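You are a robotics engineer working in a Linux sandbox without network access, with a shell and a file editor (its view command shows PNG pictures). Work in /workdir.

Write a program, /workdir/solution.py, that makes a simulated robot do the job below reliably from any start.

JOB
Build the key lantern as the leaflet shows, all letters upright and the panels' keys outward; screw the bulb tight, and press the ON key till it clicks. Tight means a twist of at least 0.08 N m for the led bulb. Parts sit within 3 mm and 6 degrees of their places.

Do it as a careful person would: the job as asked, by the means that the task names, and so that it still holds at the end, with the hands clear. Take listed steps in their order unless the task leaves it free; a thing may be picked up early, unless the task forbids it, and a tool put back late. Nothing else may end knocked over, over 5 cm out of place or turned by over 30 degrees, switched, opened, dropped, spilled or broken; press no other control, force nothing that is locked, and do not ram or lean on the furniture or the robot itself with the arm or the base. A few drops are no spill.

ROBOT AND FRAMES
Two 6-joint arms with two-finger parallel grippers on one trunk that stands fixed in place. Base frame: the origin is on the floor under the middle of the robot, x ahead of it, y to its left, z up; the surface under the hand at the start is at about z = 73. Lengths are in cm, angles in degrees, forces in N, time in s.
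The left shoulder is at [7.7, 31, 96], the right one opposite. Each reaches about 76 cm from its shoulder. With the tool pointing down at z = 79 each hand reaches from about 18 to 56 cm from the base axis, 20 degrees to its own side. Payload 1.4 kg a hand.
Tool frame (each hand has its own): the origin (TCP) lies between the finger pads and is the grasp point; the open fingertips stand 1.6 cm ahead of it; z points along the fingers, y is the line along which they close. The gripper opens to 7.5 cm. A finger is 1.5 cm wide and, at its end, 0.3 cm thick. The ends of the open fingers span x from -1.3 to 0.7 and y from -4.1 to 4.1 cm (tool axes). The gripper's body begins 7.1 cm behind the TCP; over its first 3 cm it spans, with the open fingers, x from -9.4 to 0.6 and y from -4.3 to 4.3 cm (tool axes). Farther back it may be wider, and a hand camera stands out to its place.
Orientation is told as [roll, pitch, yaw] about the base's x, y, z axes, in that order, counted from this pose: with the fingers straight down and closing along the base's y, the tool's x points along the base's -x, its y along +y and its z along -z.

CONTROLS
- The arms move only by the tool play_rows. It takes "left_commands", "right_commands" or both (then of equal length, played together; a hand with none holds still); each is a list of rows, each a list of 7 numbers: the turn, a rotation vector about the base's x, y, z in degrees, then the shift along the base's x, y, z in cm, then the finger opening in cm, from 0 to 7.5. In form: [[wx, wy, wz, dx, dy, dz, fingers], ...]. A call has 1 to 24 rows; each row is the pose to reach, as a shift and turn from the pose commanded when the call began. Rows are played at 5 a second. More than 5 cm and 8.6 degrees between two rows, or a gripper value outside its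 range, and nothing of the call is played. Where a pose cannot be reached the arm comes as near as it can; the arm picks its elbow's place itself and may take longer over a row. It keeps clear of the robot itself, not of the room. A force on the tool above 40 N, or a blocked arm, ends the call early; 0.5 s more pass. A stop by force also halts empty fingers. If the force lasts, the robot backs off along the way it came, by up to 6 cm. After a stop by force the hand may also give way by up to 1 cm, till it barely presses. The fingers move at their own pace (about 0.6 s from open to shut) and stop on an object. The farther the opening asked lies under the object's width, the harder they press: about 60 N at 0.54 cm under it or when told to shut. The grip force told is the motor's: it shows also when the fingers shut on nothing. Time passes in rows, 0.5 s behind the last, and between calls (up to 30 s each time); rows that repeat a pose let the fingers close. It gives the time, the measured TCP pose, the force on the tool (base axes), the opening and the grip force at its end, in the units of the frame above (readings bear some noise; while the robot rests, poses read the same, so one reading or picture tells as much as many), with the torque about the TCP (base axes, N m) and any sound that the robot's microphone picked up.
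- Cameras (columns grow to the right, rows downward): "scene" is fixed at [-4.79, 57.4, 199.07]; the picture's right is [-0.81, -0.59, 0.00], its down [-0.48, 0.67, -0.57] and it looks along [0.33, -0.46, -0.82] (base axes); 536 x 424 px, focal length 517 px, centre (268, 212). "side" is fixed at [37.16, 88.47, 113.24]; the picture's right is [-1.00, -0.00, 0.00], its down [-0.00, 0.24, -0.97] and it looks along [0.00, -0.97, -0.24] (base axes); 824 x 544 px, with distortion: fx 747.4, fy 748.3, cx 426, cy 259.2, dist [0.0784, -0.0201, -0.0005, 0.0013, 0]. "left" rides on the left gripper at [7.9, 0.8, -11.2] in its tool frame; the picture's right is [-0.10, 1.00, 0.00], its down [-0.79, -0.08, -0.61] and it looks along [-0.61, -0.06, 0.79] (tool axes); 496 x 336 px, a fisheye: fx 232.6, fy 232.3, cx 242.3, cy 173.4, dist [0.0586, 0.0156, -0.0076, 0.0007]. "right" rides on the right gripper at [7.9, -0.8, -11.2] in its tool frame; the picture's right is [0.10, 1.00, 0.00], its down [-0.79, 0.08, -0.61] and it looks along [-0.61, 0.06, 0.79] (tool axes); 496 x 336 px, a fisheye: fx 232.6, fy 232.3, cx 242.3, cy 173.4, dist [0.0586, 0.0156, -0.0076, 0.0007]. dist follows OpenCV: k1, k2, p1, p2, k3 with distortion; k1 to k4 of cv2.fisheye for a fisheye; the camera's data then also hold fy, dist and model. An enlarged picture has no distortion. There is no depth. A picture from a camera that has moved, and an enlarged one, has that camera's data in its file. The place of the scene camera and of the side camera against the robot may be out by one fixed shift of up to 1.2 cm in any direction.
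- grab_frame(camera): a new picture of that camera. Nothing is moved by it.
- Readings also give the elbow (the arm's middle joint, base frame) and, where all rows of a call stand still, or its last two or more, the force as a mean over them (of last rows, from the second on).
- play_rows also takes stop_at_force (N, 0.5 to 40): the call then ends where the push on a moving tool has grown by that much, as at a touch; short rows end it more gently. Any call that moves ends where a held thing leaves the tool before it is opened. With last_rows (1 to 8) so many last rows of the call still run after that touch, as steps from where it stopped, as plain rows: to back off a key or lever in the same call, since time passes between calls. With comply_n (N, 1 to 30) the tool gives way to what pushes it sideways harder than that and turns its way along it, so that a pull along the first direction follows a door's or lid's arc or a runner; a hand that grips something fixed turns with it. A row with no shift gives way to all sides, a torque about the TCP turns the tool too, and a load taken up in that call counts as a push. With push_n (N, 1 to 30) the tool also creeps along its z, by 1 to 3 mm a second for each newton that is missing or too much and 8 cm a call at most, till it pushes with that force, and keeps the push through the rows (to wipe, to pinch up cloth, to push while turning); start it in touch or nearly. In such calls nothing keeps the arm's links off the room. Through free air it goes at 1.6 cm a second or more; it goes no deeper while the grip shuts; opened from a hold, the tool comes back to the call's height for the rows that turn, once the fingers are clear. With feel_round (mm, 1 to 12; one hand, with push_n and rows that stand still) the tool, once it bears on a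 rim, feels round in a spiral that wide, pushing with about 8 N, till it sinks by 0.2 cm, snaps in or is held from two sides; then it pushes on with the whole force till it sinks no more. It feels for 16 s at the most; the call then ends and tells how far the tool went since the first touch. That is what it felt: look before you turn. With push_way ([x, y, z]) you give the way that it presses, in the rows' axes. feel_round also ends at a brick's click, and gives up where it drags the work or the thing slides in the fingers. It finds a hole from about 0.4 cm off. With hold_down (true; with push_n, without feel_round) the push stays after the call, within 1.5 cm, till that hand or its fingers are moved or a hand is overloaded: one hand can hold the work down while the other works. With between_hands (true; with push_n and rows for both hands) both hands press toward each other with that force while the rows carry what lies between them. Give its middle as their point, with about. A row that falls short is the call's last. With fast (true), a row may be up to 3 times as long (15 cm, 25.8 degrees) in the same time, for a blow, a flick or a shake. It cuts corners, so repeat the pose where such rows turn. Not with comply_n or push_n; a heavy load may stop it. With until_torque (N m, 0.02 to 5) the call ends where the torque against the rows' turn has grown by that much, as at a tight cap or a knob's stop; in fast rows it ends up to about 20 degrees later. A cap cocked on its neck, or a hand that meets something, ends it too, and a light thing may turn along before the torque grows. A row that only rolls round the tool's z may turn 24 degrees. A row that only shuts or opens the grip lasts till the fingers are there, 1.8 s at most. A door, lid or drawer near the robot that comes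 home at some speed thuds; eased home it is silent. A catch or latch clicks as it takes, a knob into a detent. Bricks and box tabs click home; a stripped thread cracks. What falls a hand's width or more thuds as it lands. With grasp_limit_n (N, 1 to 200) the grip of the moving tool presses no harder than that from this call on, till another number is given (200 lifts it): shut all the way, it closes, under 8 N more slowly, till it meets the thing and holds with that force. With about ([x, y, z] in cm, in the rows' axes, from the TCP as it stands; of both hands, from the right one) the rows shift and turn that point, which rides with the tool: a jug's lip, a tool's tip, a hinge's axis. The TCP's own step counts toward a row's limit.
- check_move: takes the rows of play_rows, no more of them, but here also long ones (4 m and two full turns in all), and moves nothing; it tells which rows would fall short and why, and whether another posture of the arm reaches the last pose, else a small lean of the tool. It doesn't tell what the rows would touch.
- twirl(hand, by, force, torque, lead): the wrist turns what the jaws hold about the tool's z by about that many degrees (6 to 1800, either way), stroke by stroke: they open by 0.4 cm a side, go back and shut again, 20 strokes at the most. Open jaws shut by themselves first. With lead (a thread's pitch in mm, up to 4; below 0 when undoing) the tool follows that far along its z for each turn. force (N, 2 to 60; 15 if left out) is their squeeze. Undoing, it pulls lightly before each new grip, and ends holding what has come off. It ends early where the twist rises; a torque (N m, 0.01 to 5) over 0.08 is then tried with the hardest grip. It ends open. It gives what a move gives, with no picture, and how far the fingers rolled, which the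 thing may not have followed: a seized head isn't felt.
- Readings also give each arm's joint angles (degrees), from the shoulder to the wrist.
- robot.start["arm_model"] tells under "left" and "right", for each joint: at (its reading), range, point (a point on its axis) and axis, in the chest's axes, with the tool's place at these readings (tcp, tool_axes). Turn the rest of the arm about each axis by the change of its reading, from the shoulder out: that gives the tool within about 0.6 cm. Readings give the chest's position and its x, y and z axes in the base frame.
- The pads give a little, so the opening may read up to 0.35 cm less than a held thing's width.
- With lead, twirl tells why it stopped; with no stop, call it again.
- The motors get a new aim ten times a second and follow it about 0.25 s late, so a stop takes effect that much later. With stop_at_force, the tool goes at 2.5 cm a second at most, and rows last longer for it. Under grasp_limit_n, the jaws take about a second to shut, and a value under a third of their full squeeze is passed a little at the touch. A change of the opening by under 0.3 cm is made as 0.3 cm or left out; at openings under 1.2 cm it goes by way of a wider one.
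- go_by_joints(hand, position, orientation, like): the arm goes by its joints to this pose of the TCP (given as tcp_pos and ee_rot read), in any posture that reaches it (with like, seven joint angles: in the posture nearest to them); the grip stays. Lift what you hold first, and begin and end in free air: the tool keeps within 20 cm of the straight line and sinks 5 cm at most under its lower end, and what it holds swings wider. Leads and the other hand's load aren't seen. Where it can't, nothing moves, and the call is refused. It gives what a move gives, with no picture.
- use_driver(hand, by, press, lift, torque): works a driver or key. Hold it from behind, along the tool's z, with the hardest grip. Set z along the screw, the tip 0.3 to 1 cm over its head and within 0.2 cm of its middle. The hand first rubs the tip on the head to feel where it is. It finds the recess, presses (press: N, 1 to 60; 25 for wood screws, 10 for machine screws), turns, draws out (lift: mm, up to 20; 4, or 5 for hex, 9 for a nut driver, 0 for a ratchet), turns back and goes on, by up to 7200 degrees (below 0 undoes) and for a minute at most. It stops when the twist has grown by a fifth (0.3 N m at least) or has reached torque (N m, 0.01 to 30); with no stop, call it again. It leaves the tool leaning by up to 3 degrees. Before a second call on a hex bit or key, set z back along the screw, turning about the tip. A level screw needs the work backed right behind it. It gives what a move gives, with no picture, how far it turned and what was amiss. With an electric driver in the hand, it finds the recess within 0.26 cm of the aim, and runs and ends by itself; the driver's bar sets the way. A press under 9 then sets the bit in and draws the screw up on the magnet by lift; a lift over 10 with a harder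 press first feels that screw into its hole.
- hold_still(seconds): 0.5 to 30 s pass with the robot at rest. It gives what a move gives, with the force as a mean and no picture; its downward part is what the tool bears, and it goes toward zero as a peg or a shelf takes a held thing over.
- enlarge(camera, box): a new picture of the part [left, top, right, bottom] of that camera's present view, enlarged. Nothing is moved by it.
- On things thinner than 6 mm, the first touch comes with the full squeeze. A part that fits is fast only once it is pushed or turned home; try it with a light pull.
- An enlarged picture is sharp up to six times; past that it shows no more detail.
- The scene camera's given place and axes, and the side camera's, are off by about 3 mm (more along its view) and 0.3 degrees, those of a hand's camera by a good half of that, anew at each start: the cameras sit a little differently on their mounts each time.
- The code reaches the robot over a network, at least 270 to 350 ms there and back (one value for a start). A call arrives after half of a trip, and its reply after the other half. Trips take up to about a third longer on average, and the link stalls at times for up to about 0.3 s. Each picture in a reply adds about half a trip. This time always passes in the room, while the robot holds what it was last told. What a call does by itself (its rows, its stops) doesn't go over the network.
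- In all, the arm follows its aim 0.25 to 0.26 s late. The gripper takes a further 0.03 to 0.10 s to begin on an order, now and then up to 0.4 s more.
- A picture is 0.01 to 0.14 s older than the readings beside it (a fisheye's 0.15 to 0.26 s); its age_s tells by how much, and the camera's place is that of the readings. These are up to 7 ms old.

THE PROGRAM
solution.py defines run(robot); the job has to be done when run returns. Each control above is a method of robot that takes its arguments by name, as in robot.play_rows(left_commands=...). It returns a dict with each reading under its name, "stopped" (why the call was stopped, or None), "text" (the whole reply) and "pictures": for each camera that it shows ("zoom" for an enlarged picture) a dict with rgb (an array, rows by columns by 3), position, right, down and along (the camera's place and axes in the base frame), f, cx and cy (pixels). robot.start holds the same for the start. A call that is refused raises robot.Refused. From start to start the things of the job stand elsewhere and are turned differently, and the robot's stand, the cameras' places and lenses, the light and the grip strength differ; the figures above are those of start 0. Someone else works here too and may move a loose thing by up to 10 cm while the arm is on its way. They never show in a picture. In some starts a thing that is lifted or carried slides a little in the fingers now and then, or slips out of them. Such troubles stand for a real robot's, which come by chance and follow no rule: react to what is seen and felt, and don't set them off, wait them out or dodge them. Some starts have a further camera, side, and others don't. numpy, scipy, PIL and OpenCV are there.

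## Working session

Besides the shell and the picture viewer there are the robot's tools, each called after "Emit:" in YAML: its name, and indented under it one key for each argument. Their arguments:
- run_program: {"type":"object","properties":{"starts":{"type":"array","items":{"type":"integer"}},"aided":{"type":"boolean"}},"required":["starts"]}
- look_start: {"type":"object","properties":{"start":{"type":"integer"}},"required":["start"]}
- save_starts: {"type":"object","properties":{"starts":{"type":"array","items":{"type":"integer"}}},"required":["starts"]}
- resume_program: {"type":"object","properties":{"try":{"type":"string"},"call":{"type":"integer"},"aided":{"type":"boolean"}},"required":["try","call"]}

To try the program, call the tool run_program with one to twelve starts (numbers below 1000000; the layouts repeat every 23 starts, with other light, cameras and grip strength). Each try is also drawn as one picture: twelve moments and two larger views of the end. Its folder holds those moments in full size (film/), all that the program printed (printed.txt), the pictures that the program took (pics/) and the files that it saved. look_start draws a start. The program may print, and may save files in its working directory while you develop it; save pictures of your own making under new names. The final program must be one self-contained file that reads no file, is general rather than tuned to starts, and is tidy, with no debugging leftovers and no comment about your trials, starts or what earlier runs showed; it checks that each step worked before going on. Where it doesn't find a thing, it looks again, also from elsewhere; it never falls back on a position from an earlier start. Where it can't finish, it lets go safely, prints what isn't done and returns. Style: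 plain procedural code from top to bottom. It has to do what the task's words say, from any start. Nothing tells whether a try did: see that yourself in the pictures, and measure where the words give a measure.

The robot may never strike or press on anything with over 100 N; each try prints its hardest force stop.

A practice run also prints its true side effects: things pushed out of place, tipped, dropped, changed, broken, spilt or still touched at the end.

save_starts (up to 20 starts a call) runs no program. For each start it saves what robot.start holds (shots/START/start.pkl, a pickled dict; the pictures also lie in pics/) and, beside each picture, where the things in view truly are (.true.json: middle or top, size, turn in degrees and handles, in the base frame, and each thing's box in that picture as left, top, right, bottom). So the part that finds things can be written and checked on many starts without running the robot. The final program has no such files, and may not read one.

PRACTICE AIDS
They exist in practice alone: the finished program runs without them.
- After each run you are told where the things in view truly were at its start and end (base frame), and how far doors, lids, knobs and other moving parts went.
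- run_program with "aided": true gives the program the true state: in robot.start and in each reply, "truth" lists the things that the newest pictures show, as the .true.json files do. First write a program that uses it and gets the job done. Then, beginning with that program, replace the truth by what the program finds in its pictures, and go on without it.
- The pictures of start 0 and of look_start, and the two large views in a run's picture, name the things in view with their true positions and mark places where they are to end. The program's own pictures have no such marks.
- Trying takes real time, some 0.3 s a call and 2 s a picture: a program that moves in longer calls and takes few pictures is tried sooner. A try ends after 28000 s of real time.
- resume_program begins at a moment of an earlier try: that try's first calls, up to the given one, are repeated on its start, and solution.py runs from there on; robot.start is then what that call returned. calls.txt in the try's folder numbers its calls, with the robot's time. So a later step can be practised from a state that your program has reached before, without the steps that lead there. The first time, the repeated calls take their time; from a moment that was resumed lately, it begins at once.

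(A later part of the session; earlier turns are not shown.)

```bash
cd /workdir; cat src/90_skills.py
```

```text
# ---------------------------------------------------------------- taking and putting

# For each part: the height over its seat at which it first meets something, the height under which it is
# surely guided, and the force that pushes it home.
FITS = {"keycap": (0.5, 0.25, 2), "bulb": (0.5, 0.3, 2), "tube": (0.8, 0.4, 5), "post": (2.0, 1.55, 6),
        "panel": (12.35, 10.8, 3), "frame": (1.15, 0.6, 6), "roof": (0.7, 0.35, 3)}
THREAD, PITCH = 0.9, 0.3  # how far the bulb screws down, and how far in one turn


def glance(hand, name):
    """Measures a thing that stands still, and those round it, from where the hand is. Returns the quality."""
    view = photograph(hand, middle_of(name), size_of(name) + 3)
    review(view, name)
    quality = refit(view, name, 0.4, 0.05)
    if name == "keycap":
        read_letters(view)
    return quality


def gripping(hand, name):
    """Whether the fingers stand as far apart as a thing is wide. A panel may also be held across all its keys."""
    widths = [GRIPS[kind(name)].width] + [7.3] * (name in PANELS)
    return any(max(width - 0.5, 0.2) < world.arms[hand].width < width + 0.3 for width in widths)


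def check_hold(hand, name):
    """Measures how a thing sits in the fingers, where it may slide. Tells whether it and the plinth were made out."""
    if not gripping(hand, name):
        raise Trouble(f"the {name} is not in the fingers")
    view = photograph(hand, (middle_of(name) + where(name)[:3, 3]) / 2, size_of(name) + 5)
    utmost = (0.4, 15, 0.5) if kind(name) in ("keycap", "post", "panel") else 15  # the pads keep flat sides in line
    quality = refit(view, name, (0.2, 0.8, 0.3), (0.08, 0.01, 0.08), where(hand), utmost)
    return "plinth" in review(view) and quality > 0.45


def foot_of(name):
    """Points round the lowest part of a thing."""
    points = carry(where(name), skin(np.array(SHAPES[name]["bounds"]) + (0, 0, 0, 0.1, 0.1, 0.1, 0)))
    return points[points[:, 2] < points[:, 2].min() + 1.5]


def foot_doubt(name):
    """How unsure the place of a thing's foot over the plinth is, and the level direction in which it is surest."""
    moves = (adjoint(shift(*-foot_of(name).mean(0))) @ (sensitivity(name) - sensitivity("plinth")))[3:5]
    doubts, ways = np.linalg.eigh(moves @ world.covariance @ moves.T)
    return np.sqrt(doubts[1]), np.r_[ways[:, 0], 0]


def second_look(hand, name):
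    """Measures with the other hand's camera how a thing hangs over the plinth. Tells whether the plinth is in its place."""
    other, found = OTHER[hand], True
    angle, length = (8, 0.1) if name == "bulb" else ((1, 5, 2), (0.4, 0.05, 0.4))
    loosen(name, angle, length, where(hand))
    check_hold(hand, name)
    for look in range(3):
        doubt, way = foot_doubt(name)
        report("doubt", name, None, [doubt, *way[:2]])
        if look and doubt < 0.1 or not found:
            break
        target = (middle_of(name) + foot_of(name).mean(0)) / 2
        try:
            go_and_view(other, target, 19 + size_of(name), np.outer((1, -1), way) + (0, 0, 0.7), foot_of(name))
        except Trouble:
            break
        view = photograph(other, target, 7 + size_of(name))
        found, before = "plinth" in review(view), snapshot()
        swings = where(hand) @ shift(z=0.5) @ turn(y=range(-45, 46, 15)) @ shift(z=-0.5) @ world.poses[name]
        quality, evidence = match(view, [name])
        near = snapshot() if quality > 0.5 else before
        restore(before)
        result = recognise(view, name, swings, angle, length, hand)
        report("swings", name, view, [quality, evidence, *result])
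        if result[0] < 0.55 or result[1] < 1.1 * evidence + 1.5:
            restore(near)
        report("second", name, view, [*(world.poses[name] @ inverse(before[0][name]))[:3, 3], *turn_of(world.poses[name] @ inverse(before[0][name]))])
    park(other)
    return found


def tool_for(name, pose):
    """The tool's pose that has a held thing at a pose."""
    return pose @ inverse(world.poses[name])


def go_to(hand, tool, opening=None):
    joints, margin = reach(hand, tool)
    if margin < 0:
        raise Trouble(f"the {hand} arm cannot reach")
    if not children(OTHER[hand]):
        park(OTHER[hand])
    travel(hand, joints, opening)


def close_on(name, plan, force):
    """Closes the fingers on a thing, which turns into line with them."""
    hand = plan.hand
    fingers(hand, 0, force)
    off = inverse(where(name) @ plan.tool) @ where(hand)
    report("closed", name, None, [world.arms[hand].width, *off[:3, 3], *turn_of(off)])
    if not gripping(hand, name):
        fingers(hand, plan.opening)
        lift(hand, RISES[kind(name)][0], plan.along)
        raise Trouble(f"the fingers missed the {name}")
    if world.parents[name] not in HANDS:
        world.notes["origin"] = world.parents[name], world.poses[name]
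    world.notes.update(askew=plan.askew, tried=[])
    held = plan.held @ shift(off[0, 3], 0, off[2, 3]) @ turn(y=turn_of(off)[1])
    assume(name, hand, inverse(held), (0.7, 2, 1.5), (0.15, 0.05, 0.15), where(hand))


def grip(name, plan, force):
    """Comes to a thing as planned and grips it."""
    hand, above = plan.hand, RISES[kind(name)][0]
    world.notes["tried"].append(where(name) @ plan.tool)
    go_to(hand, backed(where(name) @ plan.tool, above, plan.along), plan.opening)
    look_round(hand, name)
    for height in (0.6 * above, 0):
        before, shown = where(name), in_sight(hand, carry(where(name), skin(SHAPES[name]["bounds"])), skip=[name]).mean() > 0.4
        if glance(hand, name) < 0.5 and shown or name != "bulb" and norm(turn_of(inverse(before) @ where(name))[:2 + (name != "tube")]) > 8:
            raise Trouble(f"the {name} is not as it was")
        settle(hand, backed(where(name) @ plan.tool, height, plan.along))
    if norm((where(name) @ plan.tool - where(hand))[:3, 3]) > 0.9:
        lift(hand, above, plan.along)
        raise Trouble(f"the {hand} hand does not get to the {name}")
    close_on(name, plan, force)


def take(name, plan):
    """Grips a thing as planned and lifts it, out of its seat if it is in one."""
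    above, rise = RISES[kind(name)]
    if world.parents[name] == "plinth":
        above = max(above, rise - misfit(name, SEATS[kind(name)][0])[2, 3])
    grip(name, plan, GRIPS[kind(name)].force)
    lift(plan.hand, above + 2 * plan.along)
    check_hold(plan.hand, name)


def let_go(hand, name, parent, pose, angle, length):
    """Opens the fingers and lifts the hand off a thing, which settles into about a pose on a parent."""
    grips = GRIPS[kind(name)]
    fingers(hand, max(grips.width, world.arms[hand].width) + 2 * grips.gaps[-1])
    assume(name, parent, pose, angle, length)
    lift(hand, RISES[kind(name)][0])


def lower(hand, name, pose):
    """Brings a held thing down until it stands at a pose."""
    go_to(hand, tool_for(name, shift(z=RISES[kind(name)][0]) @ pose))
    look_round(hand, name)
    check_hold(hand, name)
    settle(hand, tool_for(name, shift(z=0.7) @ pose))
    straight(hand, tool_for(name, shift(z=-0.15) @ pose), 0.3)


def put_down(hand, name, pose, settled, parent=None):
    """Sets a held thing down and looks how it has come to rest."""
    lower(hand, name, where(parent) @ pose)
    let_go(hand, name, parent, settled, (0.1, 0.1, 2) if name == "plinth" else 4, (0.3, 0.3, 0.05))
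    examine(name)


def regrip(hand, name, held):
    """Stands a panel on the table, lets the loosened fingers turn to another grip while they steady it, and lifts it."""
    poses, turning = stopovers(name, STOPS["panel"][0], hand, held[None])[0], between(inverse(world.poses[name]), held, np.linspace(0, 1, 4))
    costs = settings(name, hand, poses, turning, RISES["panel"][0], obstacles(None, [name])).sum(1)
    if not np.isfinite(costs).any():
        raise Trouble(f"no place to change the grip on the {name}")
    pose = poses[costs.argmin()]
    report("regrip", name, None, [*pose[:3, 3], yaw_of(pose), costs.min(), *tilt_of(turning[[0, -1]] @ DOWN)])
    lower(hand, name, pose)
    fingers(hand, 1.3)
    assume(name, None, shift(*where(name)[:2, 3], pose[2, 3]) @ turn(z=yaw_of(where(name))), 1, 0.2)
    straight(hand, where(name) @ held)
    close_on(name, taking(hand, held, held, 2), GRIPS["panel"].force)
    lift(hand, RISES["panel"][0])
    check_hold(hand, name)


def show(hand, name):
    """Holds a post or panel before the other hand's camera, until it is clear which way round it is."""
    other, sides = OTHER[hand], [(0, -1, 0)] if name in PANELS else square(1.4, 0)
    for _ in range(4):
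        tools = camera_tools(other, (0, 0, 5.5), 24, np.array(sides), 0.25, 300)
        eyes = (tools @ world.poses[CAMERAS[other]])[:, :3, 3]
        blocked = unit(eyes - (0, 0, 5.5)) @ inverse(world.poses[name])[:3, 2] < -0.3
        tool, best = meeting(hand, name, tools, np.where(blocked, np.inf, 0), 7.5)
        go_to(hand, tool)
        go_to(other, where(name) @ tools[best], 7.5)
        view, saved = photograph(other, middle_of(name), size_of(name) + 3), snapshot()
        quality, evidence, lead = recognise(view, name, where(name) @ LIKENESSES[kind(name)], 4, 0.4, hand)
        report("show", name, view, [quality, evidence, lead])
        if quality < 0.55:
            restore(saved)
        elif lead > 4:
            return
    raise Trouble(f"cannot make out how the {name} is held")


def hand_over(hand, name, goals):
    """Passes a post or panel to the other hand, in a grip that takes it to a goal, or else in one to pass it back."""
    other, grips, spares = OTHER[hand], GRIPS[kind(name)], RESCUES[kind(name)]
    show(hand, name)
    straight_on = np.flatnonzero((norm(spares.tools - spares.poses, axis=(1, 2)) < 0.01) & (spares.openings < 7))
    held, opening = np.r_[grips.poses, spares.poses[straight_on]], grips.width + 2.2
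    costs = grips.costs + finishings(name, other, goals, grips.poses, obstacles(None, [name])).min(0)
    tool, best = meeting(hand, name, held, np.r_[costs, 120 + spares.costs[straight_on]], opening)
    go_to(hand, tool)
    check_hold(hand, name)
    grip(name, taking(other, held[best], held[best], opening, best >= len(costs), True), grips.force)
    fingers(hand, world.arms[hand].width + 2.2)
    lift(hand, 4.5, True)
    park(hand)
    check_hold(other, name)


def misfit(name, seat):
    """A thing's pose against a seat, in the plinth's axes about the seat."""
    centre = shift(*seat[:3, 3])
    return inverse(where("plinth") @ centre) @ where(name) @ inverse(seat) @ centre


def offsets(name, seat):
    """How far the lowest points of a thing lie from their places in a seat, in the plinth's axes."""
    points = skin(SHAPES[name]["bounds"])
    points = points[carry(seat, points)[:, 2] < carry(seat, points)[:, 2].min() + 0.1]
    return carry(inverse(where("plinth")) @ where(name), points) - carry(seat, points)


def seat_of(name, seats):
    """The seat that a thing sits in, if any."""
    for seat in seats if known(name) and world.parents[name] == "plinth" else ():
        off, angles = offsets(name, seat), turn_of(misfit(name, seat))
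        if name in ("bulb", "tube"):
            off, angles = misfit(name, seat)[None, :3, 3], tilt_of(misfit(name, seat))
            off[:, 2] -= np.clip(off[:, 2], -THREAD * (name == "bulb"), 0)
        if norm(off.mean(0)[:2]) < 0.45 and np.abs(off[:, 2]).max() < 0.33 and norm(angles) < 5 + 10 * (name == "bulb"):
            return seat
    return None


def note(tag, name, seat):
    m = offsets(name, seat)
    report(tag, name, None, [*m.mean(0)[:2], m[:, 2].max(), *turn_of(misfit(name, seat))])


def bear(hand, name, seat, heights, down, aside=(0, 0)):
    """Leads a held thing through heights over its seat, while it pushes down and aside. Returns the height it has."""
    poses = where("plinth") @ shift(z=heights) @ seat
    path, margin = reach(hand, tool_for(name, poses))
    if margin.min() < 0:
        raise Trouble(f"the {hand} arm cannot reach")
    forces = np.c_[np.broadcast_to(aside, (len(path), 2)), -np.broadcast_to(down, len(path))] @ where("plinth")[:3, :3].T
    pushes = [give(hand, path[-1], force, poses[-1][:3, 3]) for force in forces]
    play(hand, aims_for(hand, path) + bearing(hand, path[-1]) + pushes)
    if not gripping(hand, name):
        raise Trouble(f"the {name} is not in the fingers")
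    return offsets(name, seat)[:, 2].max()


def enter(hand, name, seat, stray):
    """Brings a held thing from above into the mouth of its seat, aiming a little astray. Tells whether it got in."""
    first, guided, _ = FITS[kind(name)]
    aim = shift(*random.normal(size=2) * stray) @ seat
    for height in (0.8, 0.5):
        if not check_hold(hand, name) and not stray:
            return False
        settle(hand, tool_for(name, where("plinth") @ shift(z=first + height) @ aim), 0.12)
    note("hover", name, seat)
    heights = np.r_[np.linspace(first + 0.35, guided - 0.2, 5 + int(4 * (first - guided))), np.full(3, guided - 0.2)]
    height = bear(hand, name, aim, heights, np.r_[np.zeros(len(heights) - 4), 0.3, 0.7, 1, 1])
    note("landed", name, seat)
    for tries in range(3):
        renew_slack(hand, np.full(6, 6))
        check_hold(hand, name)
        off = offsets(name, seat)
        note("seen", name, seat)
        if height < guided - 0.2 or off[:, 2].max() < guided:
            return norm(off[:, :2], axis=1).max() < 0.8
        if tries == 2 or height > guided + 1.1 or name == "bulb":
            return False
        nudges = np.outer((0.4, 0.7, 1, 1.3, 1.6, 1.8, 1, 0, 0), -unit(off.mean(0)[:2]))
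        height = bear(hand, name, seat, np.full(len(nudges), guided - 0.2), 1.0, nudges)
        note("nudged", name, seat)


def sink(hand, name, seat):
    """Pushes a held thing down its seat, rocking it where it sticks. Tells whether it got home."""
    force, height, sticking = FITS[kind(name)][2], offsets(name, seat)[:, 2].max(), 0
    while sticking < 3:
        goal, turns = max(height - 2.8, 0), np.linspace(0, 4 * np.pi, 17)
        if sticking:
            height = bear(hand, name, seat, np.full(17, goal), force, 1.2 * np.sin(turns / 4)[:, None] * np.c_[np.cos(turns), np.sin(turns)])
        else:
            heights = np.r_[np.linspace(height, goal, 2 + int(1.5 * height - 1.5 * goal)), np.full(4 * (goal == 0), goal)]
            height = bear(hand, name, seat, heights, np.where(heights > 0, 0.7, force))
        note("sunk", name, seat)
        if goal == 0 and height < 0.3:
            relax(hand)
            return height > -0.55
        sticking = sticking + 1 if height > goal + 1 or goal == 0 else 0
    return False


def insert(hand, name, seat):
    """Lowers a held thing into a seat, pushes it home and lets go."""
    go_to(hand, tool_for(name, where("plinth") @ shift(z=RISES[kind(name)][1]) @ seat))
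    lowest = None
    for attempt in range(6):
        if (attempt % 2 or attempt == 0 and name in PANELS or name == "bulb") and not second_look(hand, name):
            if lowest is not None:  # the thing has caught in its seat, and the plinth hangs on it
                straight(hand, lowest, 0.5)
                let_go(hand, name, "plinth", seat, 0.7, 0.08)
            raise Trouble("the plinth is not as it was")
        try:
            if enter(hand, name, seat, 0.03 * attempt) and sink(hand, name, seat):
                return let_go(hand, name, "plinth", seat, 0.7, 0.08)
        finally:
            if name in children(hand) and gripping(hand, name):
                height = offsets(name, seat)[:, 2].min()
                lowest = where(hand) if height < FITS[kind(name)][1] + 0.1 else None
                lift(hand, max(RISES[kind(name)][1] - height, 0))
    raise Trouble(f"the {name} does not go into its place")


def deliver(hand, name, seats, direct):
    """Takes a held thing into the easiest of some seats, or on the way there to a stopover or the other hand."""
    held, goals, scene = inverse(world.poses[name])[None], where("plinth") @ seats, obstacles(None, [name])
    costs = finishings(name, hand, goals, held, scene)[:, 0] + (0 if direct and not world.notes["askew"] else np.inf)
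    report("onward", name, None, costs.min().round())
    if name in RACKED and np.isinf(costs.min()):
        return hand_over(hand, name, goals)
    for _ in range((costs.min() > 60 and name in LOOSE) * (1 + 3 * np.isinf(costs.min()))):
        poses, settled, (totals,) = detours(name, goals, scene, [(hand, held, 0)])
        if totals.min(initial=np.inf) < costs.min():
            report("stopover", name, None, [*poses[totals.argmin(), :3, 3], totals.min()])
            return put_down(hand, name, poses[totals.argmin()], settled[totals.argmin()])
    if not np.isfinite(costs.min()):
        raise Trouble(f"the {hand} hand finds no place for the {name}")
    if name in PANELS:
        changes = regrips(name, hand, goals, scene)[int(held[0, 1, 1] > 0), costs.argmin()]
        if np.isclose(changes.min(), costs.min()):
            regrip(hand, name, GRIPS["panel"].poses[changes.argmin()])
    insert(hand, name, seats[costs.argmin()])


def move(name, seats, direct=True):
    """Moves a thing once: into a seat, or to a stopover on the way there. Returns the hand that did it."""
    if world.parents[name] not in HANDS:
        take(name, plan_pick(name, where("plinth") @ seats, direct))
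    hand = world.parents[name]
    deliver(hand, name, seats, direct)
    return hand


def put_back(hand, name):
    """Sets a held thing down where it was taken."""
    parent, pose = world.notes["origin"]
    put_down(hand, name, pose, pose, parent)


# ---------------------------------------------------------------- the snap and the screw

def press_key():
    """Grips the ON key from above where the arm is stiffest, and presses it harder and harder until it clicks."""
    tools, scene, options = where("keycap") @ PRESSES, obstacles(None, ["keycap"]), []
    for hand in HANDS:
        for held, joints, cost in zip(PRESSES, reach(hand, tools)[0], efforts(hand, tools, 2.5, 3.15, scene)):
            sag = give(hand, joints, np.array([0, 0, 1]), middle_of("keycap"))
            options.append((cost + 5 * sag ** 2 @ STIFFNESS, taking(hand, held, held, 3.15)))
    plan = min(options, key=lambda option: option[0])[1]
    report("press", None, None, (plan.hand, round(tilt_of(plan.tool @ DOWN))))
    grip("keycap", plan, 200)
    world.notes["heard"] = ""
    turns, seat = np.linspace(0, 4 * np.pi, 13), inverse(where("plinth")) @ where("keycap")
    for force in (12, 18, 23, 27, 0, 15, 22, 28):
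        bear(plan.hand, "keycap", seat, np.zeros(13), np.r_[np.linspace(max(force - 6, 0), force, 4), np.full(9, force)],
             1.5 * np.sin(turns / 4)[:, None] * np.c_[np.cos(turns), np.sin(turns)])
        clicked = "snap" in world.notes["heard"] or "click" in world.notes["heard"]
        report("pressed", None, None, (force, clicked, world.notes["reply"][plan.hand + "_force"], world.notes["reply"]["stopped"]))
        if clicked:
            break
    relax(plan.hand)
    let_go(plan.hand, "keycap", "plinth", seat @ shift(z=-0.05), 0.7, 0.1)
    glance(plan.hand, "keycap")
    note("pressed", "keycap", SEATS["keycap"][0])
    if not clicked:
        raise Trouble("the ON key has not clicked")


def turning_tools(height, angles):
    """Upright grips on the bulb, turned clockwise by some angles and down its thread."""
    return where("plinth") @ SEATS["bulb"][0] @ shift(z=height - PITCH * (angles - angles[0]) / 360) @ turn(z=-angles) @ DOWN @ shift(z=-0.3)


def longest_stroke():
    """The hand that can turn the bulb farthest in one go, and the angles of that stroke."""
    angles, scene, strokes = np.arange(0, 720, 8), obstacles(None, ["bulb"]), []
    for hand in HANDS:
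        tools = np.concatenate([turning_tools(-THREAD, angles[[index]]) for index in range(len(angles))])
        easy = efforts(hand, tools, 4, 5.2, scene) < 25
        strokes += [(hand, angles[first:first + np.argmin(np.r_[easy[first:first + 24], False])]) for first in range(45)]
    hand, angles = max(strokes, key=lambda stroke: len(stroke[1]))
    if len(angles) < 6:
        raise Trouble("no hand can turn the bulb")
    return hand, angles


def twist(hand, height, angles):
    """Turns the gripped bulb. Returns the torque at the end, or infinity where a torque stopped the turn."""
    path = reach(hand, turning_tools(height, angles))[0]
    aims = aims_for(hand, np.r_[path[1:], path[-1:], path[-1:]]) + give(hand, path[-1], np.array([0, 0, -2]), where(hand)[:3, 3])
    return np.inf if play(hand, aims, until_torque=0.25) else world.notes["reply"][f"{hand}_torque"][2]


def screw_bulb():
    """Screws the bulb down stroke by stroke, until it is low and resists a further turn."""
    hand, angles = longest_stroke()
    go_to(hand, turning_tools(3.5, angles)[0], 5.2)
    heights = []
    for _ in range(2500 // (angles[-1] - angles[0])):
        loosen("plinth", (0, 0, 1), (0.1, 0.1, 0))
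        loosen("bulb", 0.2, (0.03, 0.03, 0.15))
        if glance(hand, "bulb") < 0.5 or seat_of("bulb", SEATS["bulb"]) is None:
            raise Trouble("the bulb is not in its socket")
        heights.append(misfit("bulb", SEATS["bulb"][0])[2, 3])
        if len(heights) * (angles[-1] - angles[0]) > 900 and heights[-1] > -0.15:
            break
        settle(hand, turning_tools(heights[-1], angles)[0])
        fingers(hand, 0, 16)
        if not gripping(hand, "bulb"):
            break
        torque = twist(hand, heights[-1], angles[:-1])
        got = np.interp(yaw_of(turning_tools(0, angles)[0] @ inverse(where(hand))) % 360, (0, 300, 360), (0, 300, 0)) + angles[0]
        further = twist(hand, heights[-1] - PITCH * (got - angles[0]) / 360, got + np.array([0, 4, 8, 10])) if torque > 0.12 else 0
        report("stroke", "bulb", None, [heights[-1], got - angles[0], torque, further])
        fingers(hand, 5.2)
        back = angles[angles <= got][::-1]
        drive(hand, reach(hand, shift(z=0.3) @ np.concatenate([turning_tools(heights[-1], back[[index]]) for index in range(len(back))]))[0])
        if further > 0.17 and heights[-1] - PITCH * (got - angles[0]) / 360 < 0.3 - THREAD:
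            lift(hand, 4)
            return
    fingers(hand, 5.2)
    lift(hand, 4)
    raise Trouble("the bulb is not tight")
```

```bash
cd /workdir; cat src/95_job.py src/50_motion.py; cat dev/rs.py
```

```text
# ---------------------------------------------------------------- the job

FASTENINGS = {"keycap": press_key, "bulb": screw_bulb}


def clear_off(name):
    """Sets aside the loose things that lean on a thing."""
    scene = scene_of([(where(name), bounds) for bounds in SHAPES[name]["bounds"]])
    for other in LOOSE:
        if other != name and known(other) and world.parents[other] is None and 3 < tilt_of(where(other)) % 90 < 87:
            points = carry(where(other), skin(SHAPES[other]["bounds"]))
            points = points[points[:, 2] > ground(points, name) + 0.5]
            if other != "bulb" and clearance(points, 0.0, scene) < 0.3:
                report("leans", other, None, name)
                move(other, SEATS[other], direct=False)


def recover(name, afresh):
    """After a mishap: looks for what a hand has lost, maybe puts a loose thing back, and looks anew at the step's things."""
    for hand in HANDS:
        for held in children(hand):
            if not gripping(hand, held):
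                seats = [seat for seat in SEATS.get(kind(held), ()) if norm(offsets(held, seat)[:, :2], axis=1).max() < 1.2]
                assume(held, *(("plinth", seats[0]) if seats else world.notes["origin"]), 2, 0.2)
                examine(held)
            elif held in LOOSE and afresh:
                put_back(hand, held)
    for thing in dict.fromkeys([*world.notes["moved"][-1:], "plinth", name]):
        if world.parents.get(thing) not in HANDS:
            examine(thing)


def persist(step, name, *arguments):
    """Tries a step until it has worked, and recovers from each mishap."""
    patience, mishaps = 10, 0
    while True:
        try:
            if mishaps:
                patience -= 3
                recover(name, mishaps % 2 == 0)
                patience += 2
            return step(name, *arguments)
        except Trouble:
            report("TROUBLE", name, None, str(sys.exc_info()[1]))
            if patience < 3:
                raise
            mishaps += 1


def at_site():
    off = inverse(world.notes.get("site", shift())) @ where("plinth")
    return norm(off[:3, 3]) < 1.5 and abs(yaw_of(off)) < 8


def place_plinth(name):
    """Moves the plinth to where the arms reach all its seats, unless it stands so already."""
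    for _ in range(3):
        if world.parents[name] not in HANDS:
            if not at_site():
                world.notes["site"] = building_site()
            if at_site():
                return
            clear_off(name)
            take(name, plan_pick(name, world.notes["site"][None]))
        site = world.notes["site"]
        if free_places(name, shift(z=-TABLE) @ site[None], 0.3)[1][0]:
            put_down(world.parents[name], name, site, site)
        else:
            put_back(world.parents[name], name)


def install(name, seats):
    """Brings a part into one of some seats by as many moves as it takes, and fastens it."""
    for _ in range(6):
        seat = seat_of(name, seats)
        if seat is not None:
            assume(name, "plinth", seat if name not in FASTENINGS else world.poses[name], 0.4, 0.05)
            FASTENINGS.get(name, lambda: None)()
            world.placed[name] = seat
            report("DONE", name)
            return
        if world.parents[name] not in HANDS:
            clear_off(name)
        hand = move(name, seats)
        if world.parents[name] == "plinth" and (glance(hand, name) < 0.5 or seat_of(name, seats) is None):
            examine(name)
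        note("left", name, min(seats, key=lambda seat: np.abs(offsets(name, seat)).max()))
    raise Trouble(f"the {name} does not stay in its place")


def survey(_):
    """Finds all things, and looks closely how each lies."""
    find([*STANDING, *LOOSE])
    for name in ("plinth", *LOOSE):
        examine(name)
    read_posts()
    read_panels()


def build():
    fill_racks()
    persist(survey, "plinth")
    report("SURVEYED")
    assemble()


def assemble():
    for names in (["keycap"], ["bulb"], ["tube"], POSTS, PANELS, ["frame"], ["roof"]):
        if "bulb" not in world.placed:
            persist(place_plinth, "plinth")
            report("DONE", "plinth")
        seats = SEATS[kind(names[0])]
        if len(names) > 1:
            allowed = seats_allowed(names)
            for row, name in enumerate(names):
                allowed[row] &= [name not in world.placed or np.allclose(seat, world.placed[name]) for seat in seats]
            order = least_pairing(direct_costs(names, where("plinth")[None])[0], allowed)[0]
        for row, name in enumerate(names):
            if name not in world.placed:
                persist(install, name, seats[[order[row]]] if len(names) > 1 else seats)


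def run(robot):
    wake_up(robot)
    try:
        build()
    except Trouble as trouble:
        missing = [name for name in (*LOOSE, *POSTS, *PANELS) if name not in world.placed]
        print(f"Stopped: {trouble}. Not done: {', '.join(missing)}.")
    for hand in HANDS:
        try:
            for name in children(hand):
                if gripping(hand, name):
                    put_back(hand, name)
            park(hand)
        except Trouble as trouble:
            print(f"The {hand} hand is not clear: {trouble}.")

# ---------------------------------------------------------------- keeping clear

ROOM = [(shift(), bounds) for bounds in (  # the table, the robot's trunk, its mast and its arms' feet
    (60, 0, TABLE - 10, 45, 100, 10, 0), (0, 0, 43, 18.5, 46, 43.5, 0), (-4, 0, 140, 0, 0, 60, 7),
    (6, 30, 90, 0, 0, 8, 5.5), (6, -30, 90, 0, 0, 8, 5.5))]
UNSEEN = [(shift(), (50, 0, 82, 25, 70, 9.5, 0))]  # where tall things may stand that have not been found


def load_of(hand):
    """The things that move with a hand."""
    held = children(hand)
    return held + [child for name in held for child in children(name)]


def arm_balls(hand, joints, opening):
    groups = LINK_BALLS[:3] + [hand_balls(opening)]
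    centres = [carry(base_of(hand) @ link, balls[:, :3]) for link, balls in zip(links(hand, joints), groups)]
    return np.concatenate(centres, -2), np.concatenate(groups)[:, 3]


def obstacles(hand, skip=()):
    """All that an arm must not hit: the room, the things and the other arm (with no hand given, neither arm)."""
    items = ROOM + UNSEEN * (not all(map(known, STANDING)))
    for name in things():
        if name not in skip and not (hand and name in load_of(hand)):
            items += [(where(name), bounds) for bounds in SHAPES[name]["bounds"]]
    if hand:
        other = OTHER[hand]
        centres, radii = arm_balls(other, joints_now(other), world.arms[other].width)
        items += [(shift(), (*centre, 0, 0, radius + 3, radius + 3)) for centre, radius in zip(centres, radii) if radius > 1.3]
    return scene_of(items)


def scene_of(items):
    frames, bounds = (np.array(column, float) for column in zip(*items))
    return inverse(frames @ shift(*bounds[:, :3].T)), bounds[:, 3:]


def gaps(points, frame, size):
    """How far points lie outside one bound."""
    over = np.abs(points @ frame[:3, :3].T + frame[:3, 3]) - size[:3]
    x, y, z = np.moveaxis(over, -1, 0)
    flat = np.hypot(np.maximum(x, 0), np.maximum(y, 0)) + np.minimum(np.maximum(x, y), 0) - size[3]
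    return np.hypot(np.maximum(flat, 0), np.maximum(z, 0)) + np.minimum(np.maximum(flat, z), 0)


def clearance(centres, radii, scene, enough=4.0):
    """The least gap between balls (last axis but one) and a scene, up to a gap that is enough."""
    shape, centres = centres.shape[:-1], centres.reshape(-1, 3)
    least, radii = np.full(len(centres), enough), np.broadcast_to(radii, shape).ravel()
    lowest = centres[:, 2] - radii - enough
    for frame, size in zip(*scene):
        middle = -frame[:3, 3] @ frame[:3, :3]
        extent = (size[:3] + (size[3], size[3], 0)) @ np.abs(frame[:3, :3])
        near = np.flatnonzero(lowest < middle[2] + extent[2])
        for axis in (1, 0):
            near = near[np.abs(centres[near, axis] - middle[axis]) < extent[axis] + enough + radii[near]]
        least[near] = np.minimum(least[near], gaps(centres[near], frame, size) - radii[near])
    return least.reshape(shape).min(-1)


def skin(bounds):
    """Points on some bounds."""
    points = []
    for x, y, z, a, b, c, radius in bounds:
        for level in np.linspace(z - c, z + c, 2 + int(c)):
            points.append(circle(radius + a, level, x, y, 8) if radius else around(oblong(2 * a, 2 * b, level, x, y), 1 + int(max(a, b))))
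    return np.concatenate(points)


def room_for(hand, joints, scene, opening, load=None):
    """The clearance of an arm in each posture, with a load given as points in the tool's frame."""
    centres, radii = arm_balls(hand, joints, opening)
    if load is not None:
        centres = np.concatenate([centres, carry(tool_at(hand, joints), load)], -2)
        radii = np.r_[radii, np.zeros(len(load))]
    return clearance(centres, radii, scene)


def reach(hand, poses):
    """The true joint angles for tool poses, and their margin to the arm's limits."""
    joints, stretch = backward(hand, inverse(base_of(hand)) @ poses)
    read = joints - world.errors[hand][:6]
    return joints, np.minimum(np.minimum(read - LOWEST, HIGHEST - read).min(-1), stretch)


# ---------------------------------------------------------------- moving the arms

FRICTION = np.array([0.38, 1.2, 0.85, 0.85, 0.72, 0.75])
WEIGHTS = {"plinth": 4.5, "keycap": 0, "bulb": 0.15, "tube": 0.4, "post": 0.2, "panel": 0.6, "frame": 0.8, "roof": 0.7}


def read_pose(reply, hand):
    axes = Rotation.from_euler("xyz", reply[f"{hand}_ee_rot"], degrees=True).as_matrix()
    pose = shift(*reply[f"{hand}_tcp_pos"])
    pose[:3, :3] = axes
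    return pose @ DOWN


def read_joints(reply, hand):
    return (backward(hand, read_pose(reply, hand))[0] + np.delete(reply[f"{hand}_joint angles"], 2)) / 2


def take_readings(reply):
    for hand, arm in world.arms.items():
        joints = read_joints(reply, hand)
        renew_slack(hand, np.maximum(np.abs(joints - arm.read) - 0.1, 0))
        arm.read, arm.width = joints, reply[f"{hand}_gripper_width"]
    world.notes["reply"] = reply
    world.notes["heard"] += "".join(line for line in reply["text"].splitlines() if line.startswith("heard"))
    return reply["stopped"] or ("out of reach" if "out of reach" in reply["text"] else None)


def take_charge():
    """Makes the commanded poses known again, by commanding the poses that the arms are in."""
    for hand, arm in world.arms.items():
        arm.aim = np.clip(arm.read, LOWEST + 1, HIGHEST - 1)
        pose = forward(hand, arm.aim)
        angles = Rotation.from_matrix((pose @ DOWN)[:3, :3]).as_euler("xyz", degrees=True)
        try:
            take_readings(world.robot.go_by_joints(hand=hand, position=pose[:3, 3].tolist(), orientation=angles.tolist()))
        except world.robot.Refused:
            arm.aim = arm.read


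def spaced(hand, corners, length, angle):
    """Postures along a way through corner postures, with steps no longer than given."""
    path = []
    for start, end in zip(corners, corners[1:]):
        poses = forward(hand, np.linspace(start, end, 7))
        far = norm(np.diff(poses[:, :3, 3], axis=0), axis=1).max() / length
        turned = norm(turn_of(poses[1:] @ inverse(poses[:-1])), axis=1).max() / angle
        path += list(np.linspace(start, end, 2 + int(6 * max(far, turned)))[1:])


def play(hand, aims, opening=None, **options):
    """Commands joint angles, one set a row. Returns why the arm stopped early, if it did."""
    arm = world.arms[hand]
    arm.opening = arm.opening if opening is None else float(np.clip(opening, 0, 7.5))
    path = [arm.aim]
    for aim in np.clip(aims, LOWEST + 0.5, HIGHEST - 0.5):
        path += list(spaced(hand, [path[-1], aim], 4.9, 8.4))
    for first in range(1, len(path), 24):
        start, poses = forward(hand, arm.aim), forward(hand, path[first:first + 24])
        rows = np.c_[turn_of(poses @ inverse(start)), poses[:, :3, 3] - start[:3, 3], np.full(len(poses), arm.opening)]
        stopped = take_readings(world.robot.play_rows(**{f"{hand}_commands": rows.tolist()}, **options))
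        arm.aim = path[first:first + 24][-1]
        if stopped:
            take_charge()
            return stopped
    return None


def aims_for(hand, path):
    """The commands that take the true joints along a path: ahead of it by each moving joint's friction."""
    arm = world.arms[hand]
    path = np.asarray(path, float)
    aims, push, last = [], np.zeros(6), joints_now(hand)
    for joints in path:
        moving = np.abs(joints - last) > 0.12
        push, last = np.where(moving, np.sign(joints - last), push), np.where(moving, joints, last)
        arm.side = np.where(push == 0, arm.side, push)
        lag = np.where(push > 0, arm.lag[0], np.where(push < 0, arm.lag[1], arm.lag.mean(0)))
        aims.append(joints - joint_error(hand, joints) + arm.side * BACKLASH + lag)
    return np.array(aims)


def give(hand, joints, force, point):
    """How far each joint gives while the tool exerts a force at a point."""
    moves = jacobian(hand, joints)
    return np.degrees(np.degrees(force @ (moves[3:] + np.cross(moves[:3].T, point).T)) / 100 / STIFFNESS)


def bearing(hand, joints):
    """How far each joint gives under what the hand holds."""
    return sum((give(hand, joints, np.array([0, 0, WEIGHTS[kind(name)]]), carry(
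        tool_at(hand, joints) @ inverse(where(hand)), [middle_of(name)])[0]) for name in children(hand)), np.zeros(6))


def drive(hand, path, opening=None, learn=False):
    """Moves along a path of true joint angles in free air. Slow moves teach the joints' friction."""
    arm, asked = world.arms[hand], np.abs(path[-1] - joints_now(hand))
    loads = np.linspace(bearing(hand, path[0]), bearing(hand, path[-1]), len(path))
    stopped = play(hand, aims_for(hand, path) + loads, opening)
    if stopped:
        raise Trouble(f"the {hand} arm was stopped: {stopped}")
    short = arm.side * (path[-1] - joints_now(hand))
    for joint in np.flatnonzero(learn & (asked > 0.3)):
        side, way = arm.side[joint], int(arm.side[joint] < 0)
        lag = side * arm.lag[way, joint] + 0.8 * short[joint] - 0.5 * np.clip(short[joint], -0.35, 0.35)
        arm.lag[way, joint] = side * np.clip(lag, 0.3 * FRICTION[joint], 3 * FRICTION[joint])


def raised(hand, joints, count=120):
    """A posture, and random postures above and behind it."""
    pose, heading = tool_at(hand, joints), turn(z=(1 if hand == "right" else -1) * joints[0])
    up, back, pitch = (random.uniform(0, 1, (count, 3)) * random.uniform(0, 1, (count, 1)) * (24, 16, 40)).T
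    poses = shift(*pose[:3, 3]) @ heading @ shift(-back, 0, up) @ turn(y=-pitch) @ inverse(heading) @ shift(*-pose[:3, 3]) @ pose
    found, margin = reach(hand, poses)
    return np.r_[[joints], found[margin > 2]]


def clear_way(hand, goal, widths, load):
    """Corner postures on a way to a goal that keeps clear of everything, with the fingers changing half way."""
    start, scene = joints_now(hand), obstacles(hand)
    ends = [room_for(hand, joints, scene, width, load) for joints, width in zip((start, goal), widths)]

    def crowding(way):
        """By which share the clearance falls short of one that grows from either end, at worst and in all."""
        path = spaced(hand, way, 1.5, 5)
        steps, half = np.arange(1, len(path) + 1), len(path) // 2
        wanted = np.minimum(np.minimum(ends[0] + 0.3 * steps, ends[1] + 0.3 * steps[::-1]) - 0.4, 3)
        shares = np.concatenate([(wanted[part] - room_for(hand, path[part], scene, width, load)) / (2 + wanted[part].clip(0) / 3)
                                 for part, width in zip((slice(half + 1), slice(half, None)), widths)]).clip(0)
        return shares.max() + 0.05 * shares.sum()

    firsts, lasts = raised(hand, start), raised(hand, goal)
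    ways = [(start, firsts[random.integers(len(firsts))], lasts[random.integers(len(lasts))], goal) for _ in range(250)]
    ways.sort(key=lambda way: np.abs(np.diff(way, axis=0) * (1, 1, 1, 0.7, 0.7, 0.5)).max(1).sum())
    least, best = np.inf, None
    for way in [(start, goal)] + ways[:20] + ways[20::4]:
        way = np.array([start] + [corner for corner in way[1:-1] if (corner != start).any() and (corner != goal).any()] + [goal])
        least, best = min((least, best), (crowding(way), way), key=lambda item: item[0])
        if least == 0:
            return best
    best = np.insert(best, (1, -1), (0.7 * best[[0, -1]] + 0.3 * best[[1, -2]]), 0)
    for _ in range(400):
        if least < 0.1:
            break
        way, corner, step = best.copy(), random.integers(1, len(best) - 1), random.uniform(0.5, 4)
        way[corner], margin = reach(hand, tool_at(hand, way[corner]) @ shift(*random.normal(size=3) * step) @ turn(*random.normal(size=3) * 2 * step))
        if margin > 2:
            least, best = min((least, best), (crowding(way), way), key=lambda item: item[0])
    report("crowded", None, None, [least, *ends])
    if least > 1.2:
        raise Trouble(f"no clear way for the {hand} arm")
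    return best


def travel(hand, goal, opening=None):
    """Takes an arm and its load to a posture by a way that keeps clear of everything. Empty fingers move half way."""
    load = [carry(inverse(where(hand)) @ where(name), skin(SHAPES[name]["bounds"])) for name in load_of(hand)]
    load, opening = (np.concatenate(load), None) if load else (None, opening)
    widths = (world.arms[hand].width, world.arms[hand].width if opening is None else opening)
    way = clear_way(hand, goal, widths, load)
    legs = [spaced(hand, leg, 4.2, 7.3) for leg in zip(way, way[1:])]
    path = np.concatenate([np.r_[leg, leg[-1:]] for leg in legs] + [[goal, goal]])
    half = (len(path) - 2) // 2 * (abs(widths[0] - widths[1]) > 0.3)
    if half:
        drive(hand, path[:half])
    drive(hand, path[half:], opening)


def straight(hand, pose, step=1.0):
    """Moves the tool to a pose in a straight line."""
    now = where(hand)
    count = 2 + int(max(norm(pose[:3, 3] - now[:3, 3]) / step, norm(turn_of(pose @ inverse(now))) / (3 * step)))
    shares = np.arange(1, count + 1) / count
    path, margin = reach(hand, between(now, pose, 1 - (1 - shares) ** 1.4))
    if margin.min() < 0:
        raise Trouble(f"the {hand} arm cannot reach")
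    drive(hand, path, learn=True)


def backed(tools, distance, along):
    """Tool poses moved back along their fingers, or else up."""
    return tools @ shift(z=-distance) if along else shift(z=distance) @ tools


def lift(hand, height, along=False):
    """Raises the tool, or draws it back along its fingers, as straight as the joints' limits allow."""
    shares = np.linspace(0, 1, 3 + int(height))[1:]
    drive(hand, reach(hand, backed(where(hand), height * (1 - (1 - shares) ** 1.4), along))[0])


def settle(hand, pose, tolerance=0.2):
    """Goes straight to a pose, and on until the readings agree."""
    for _ in range(3):
        straight(hand, pose)
        if norm(where(hand)[:3, 3] - pose[:3, 3]) < tolerance:
            break


def relax(hand):
    """Takes the push off an arm and leaves it where it is."""
    arm = world.arms[hand]
    play(hand, [arm.read + arm.lag.mean(0)] * 2)


def fingers(hand, opening, force=200):
    """Moves the fingers alone, with the arm relaxed, until they are there or press on something."""
    arm = world.arms[hand]
    for _ in range(3):
        play(hand, [arm.read + arm.lag.mean(0)] * 4, opening, grasp_limit_n=force)
        if abs(arm.width - arm.opening) < 0.3 or world.notes["reply"][f"{hand}_grip_force"] > 0.7 * min(force, 30):
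            break


def camera_pose(picture):
    pose = shift(*picture["position"])
    pose[:3, :3] = Rotation.from_matrix(np.array([picture[key] for key in ("right", "down", "along")]).T).as_matrix()
    return pose


def station(hand, far, bearing, pitch, height=98.0):
    """A posture above the table from which the camera looks down and outward."""
    pose = shift(*SHOULDER[:2], height) @ turn(z=bearing) @ shift(far) @ turn(y=-pitch) @ DOWN
    return reach(hand, MIRROR[hand] @ pose @ MIRROR[hand])[0]


def first_doubt(hand):
    """The covariance of an arm's errors. They leave the tool's position nearly right in the middle of its range."""
    joints = station(hand, 40, -10, 0, 80)
    moves = (adjoint(shift(*-forward(hand, joints)[:3, 3])) @ jacobian(hand, joints))[3:]
    ties = np.eye(21)
    ties[18:, :12] = -np.c_[moves, moves * gravity(joints)]
    spread = np.r_[0.7, 0.7, 0.7, 3, 3, 3, np.full(6, 0.7), SLACK, np.full(3, 0.4)]
    return ties * spread ** 2 @ ties.T


def wake_up(robot):
    world.robot, world.covariance = robot, np.zeros((SIZE, SIZE))
    world.notes.update(heard="", moved=[], tried=[])
    for hand in HANDS:
        joints, lens = read_joints(robot.start, hand), robot.start["pictures"][hand]
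        mount = inverse(forward(hand, joints)) @ camera_pose(lens)
        world.arms[hand] = SimpleNamespace(read=joints, aim=joints, side=np.zeros(6), lag=np.array([FRICTION, -FRICTION]),
                                           opening=7.5, width=7.5, mount=mount, lens=lens, table=BRIGHT_TABLE)
        world.errors[hand] = np.zeros(21)
        world.covariance[SLOTS[hand], SLOTS[hand]] = first_doubt(hand)
        assume(CAMERAS[hand], hand, mount, 0.25, 0.16)
    take_charge()
from lib import *
import lib,glob
# rs.py RUN:idx:name ... : offline rescue and hand-over planning from a logged state
def rep(tag,name=None,view=None,info=None): print('   ',tag,np.array(info) if isinstance(info,list) else info)
def put_arm(h,tool): world.arms[h].read=reach(h,tool)[0]-world.errors[h][:6]
def chain(n):
    free=[s for s in SEATS[kind(n)] if not any(np.allclose(s,p) for p in world.placed.values())]
    goals=where('plinth')@np.array(free)[[random.integers(len(free))]]; t=time.time()
    p=plan_rescue(n,goals); h=p.hand; world.arms[h].width=7.3 if p.opening>7.45 and n in PANELS and abs(p.held[1,1])<.5 else GRIPS[kind(n)].width; assume(n,h,inverse(p.held),1,.1)
    for k in range(3):
        o=OTHER[h]; sides=[(0,-1,0)] if n in PANELS else square(1.4,0)
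        tools=camera_tools(o,(0,0,5.5),24,np.array(sides),.25,300); eyes=(tools@world.poses[CAMERAS[o]])[:,:3,3]
        meeting(h,n,tools,np.where(unit(eyes-(0,0,5.5))@inverse(world.poses[n])[:3,2]<-.3,np.inf,0),7.5)
        grips,spares=GRIPS[kind(n)],RESCUES[kind(n)]; so=np.flatnonzero((norm(spares.tools-spares.poses,axis=(1,2))<.01)&(spares.openings<7)); held=np.r_[grips.poses,spares.poses[so]]
        costs=grips.costs+finishings(n,o,goals,grips.poses,obstacles(None,[n])).min(0)
        tool,best=meeting(h,n,held,np.r_[costs,120+spares.costs[so]],grips.width+2.2); print('    best finish %.0f'%costs.min(),'grip',held[best,:3,3],round(tilt_of(held[best]@DOWN)))
        h=o; world.arms[h].width=GRIPS[kind(n)].width; assume(n,h,inverse(held[best]),1,.1)
        if best<len(costs): break
    print('    %.1fs'%(time.time()-t))
if __name__=='__main__':
  for a in sys.argv[1:]:
    r,i,n=a.split(':'); L=read_log(r); e=L[int(i)]; set_state(e[2]); print(a)
    if e[0].startswith('fallwide'):
        lib.report=lambda *a,**k:None
        for poses in guesses(remake(e[1]),n):
            if identify(remake(L[int(i)+1][1]),n,poses): lay_down(n); break
    lib.report=rep
    try: chain(n)
    except Trouble as t: print('   ',t)
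```

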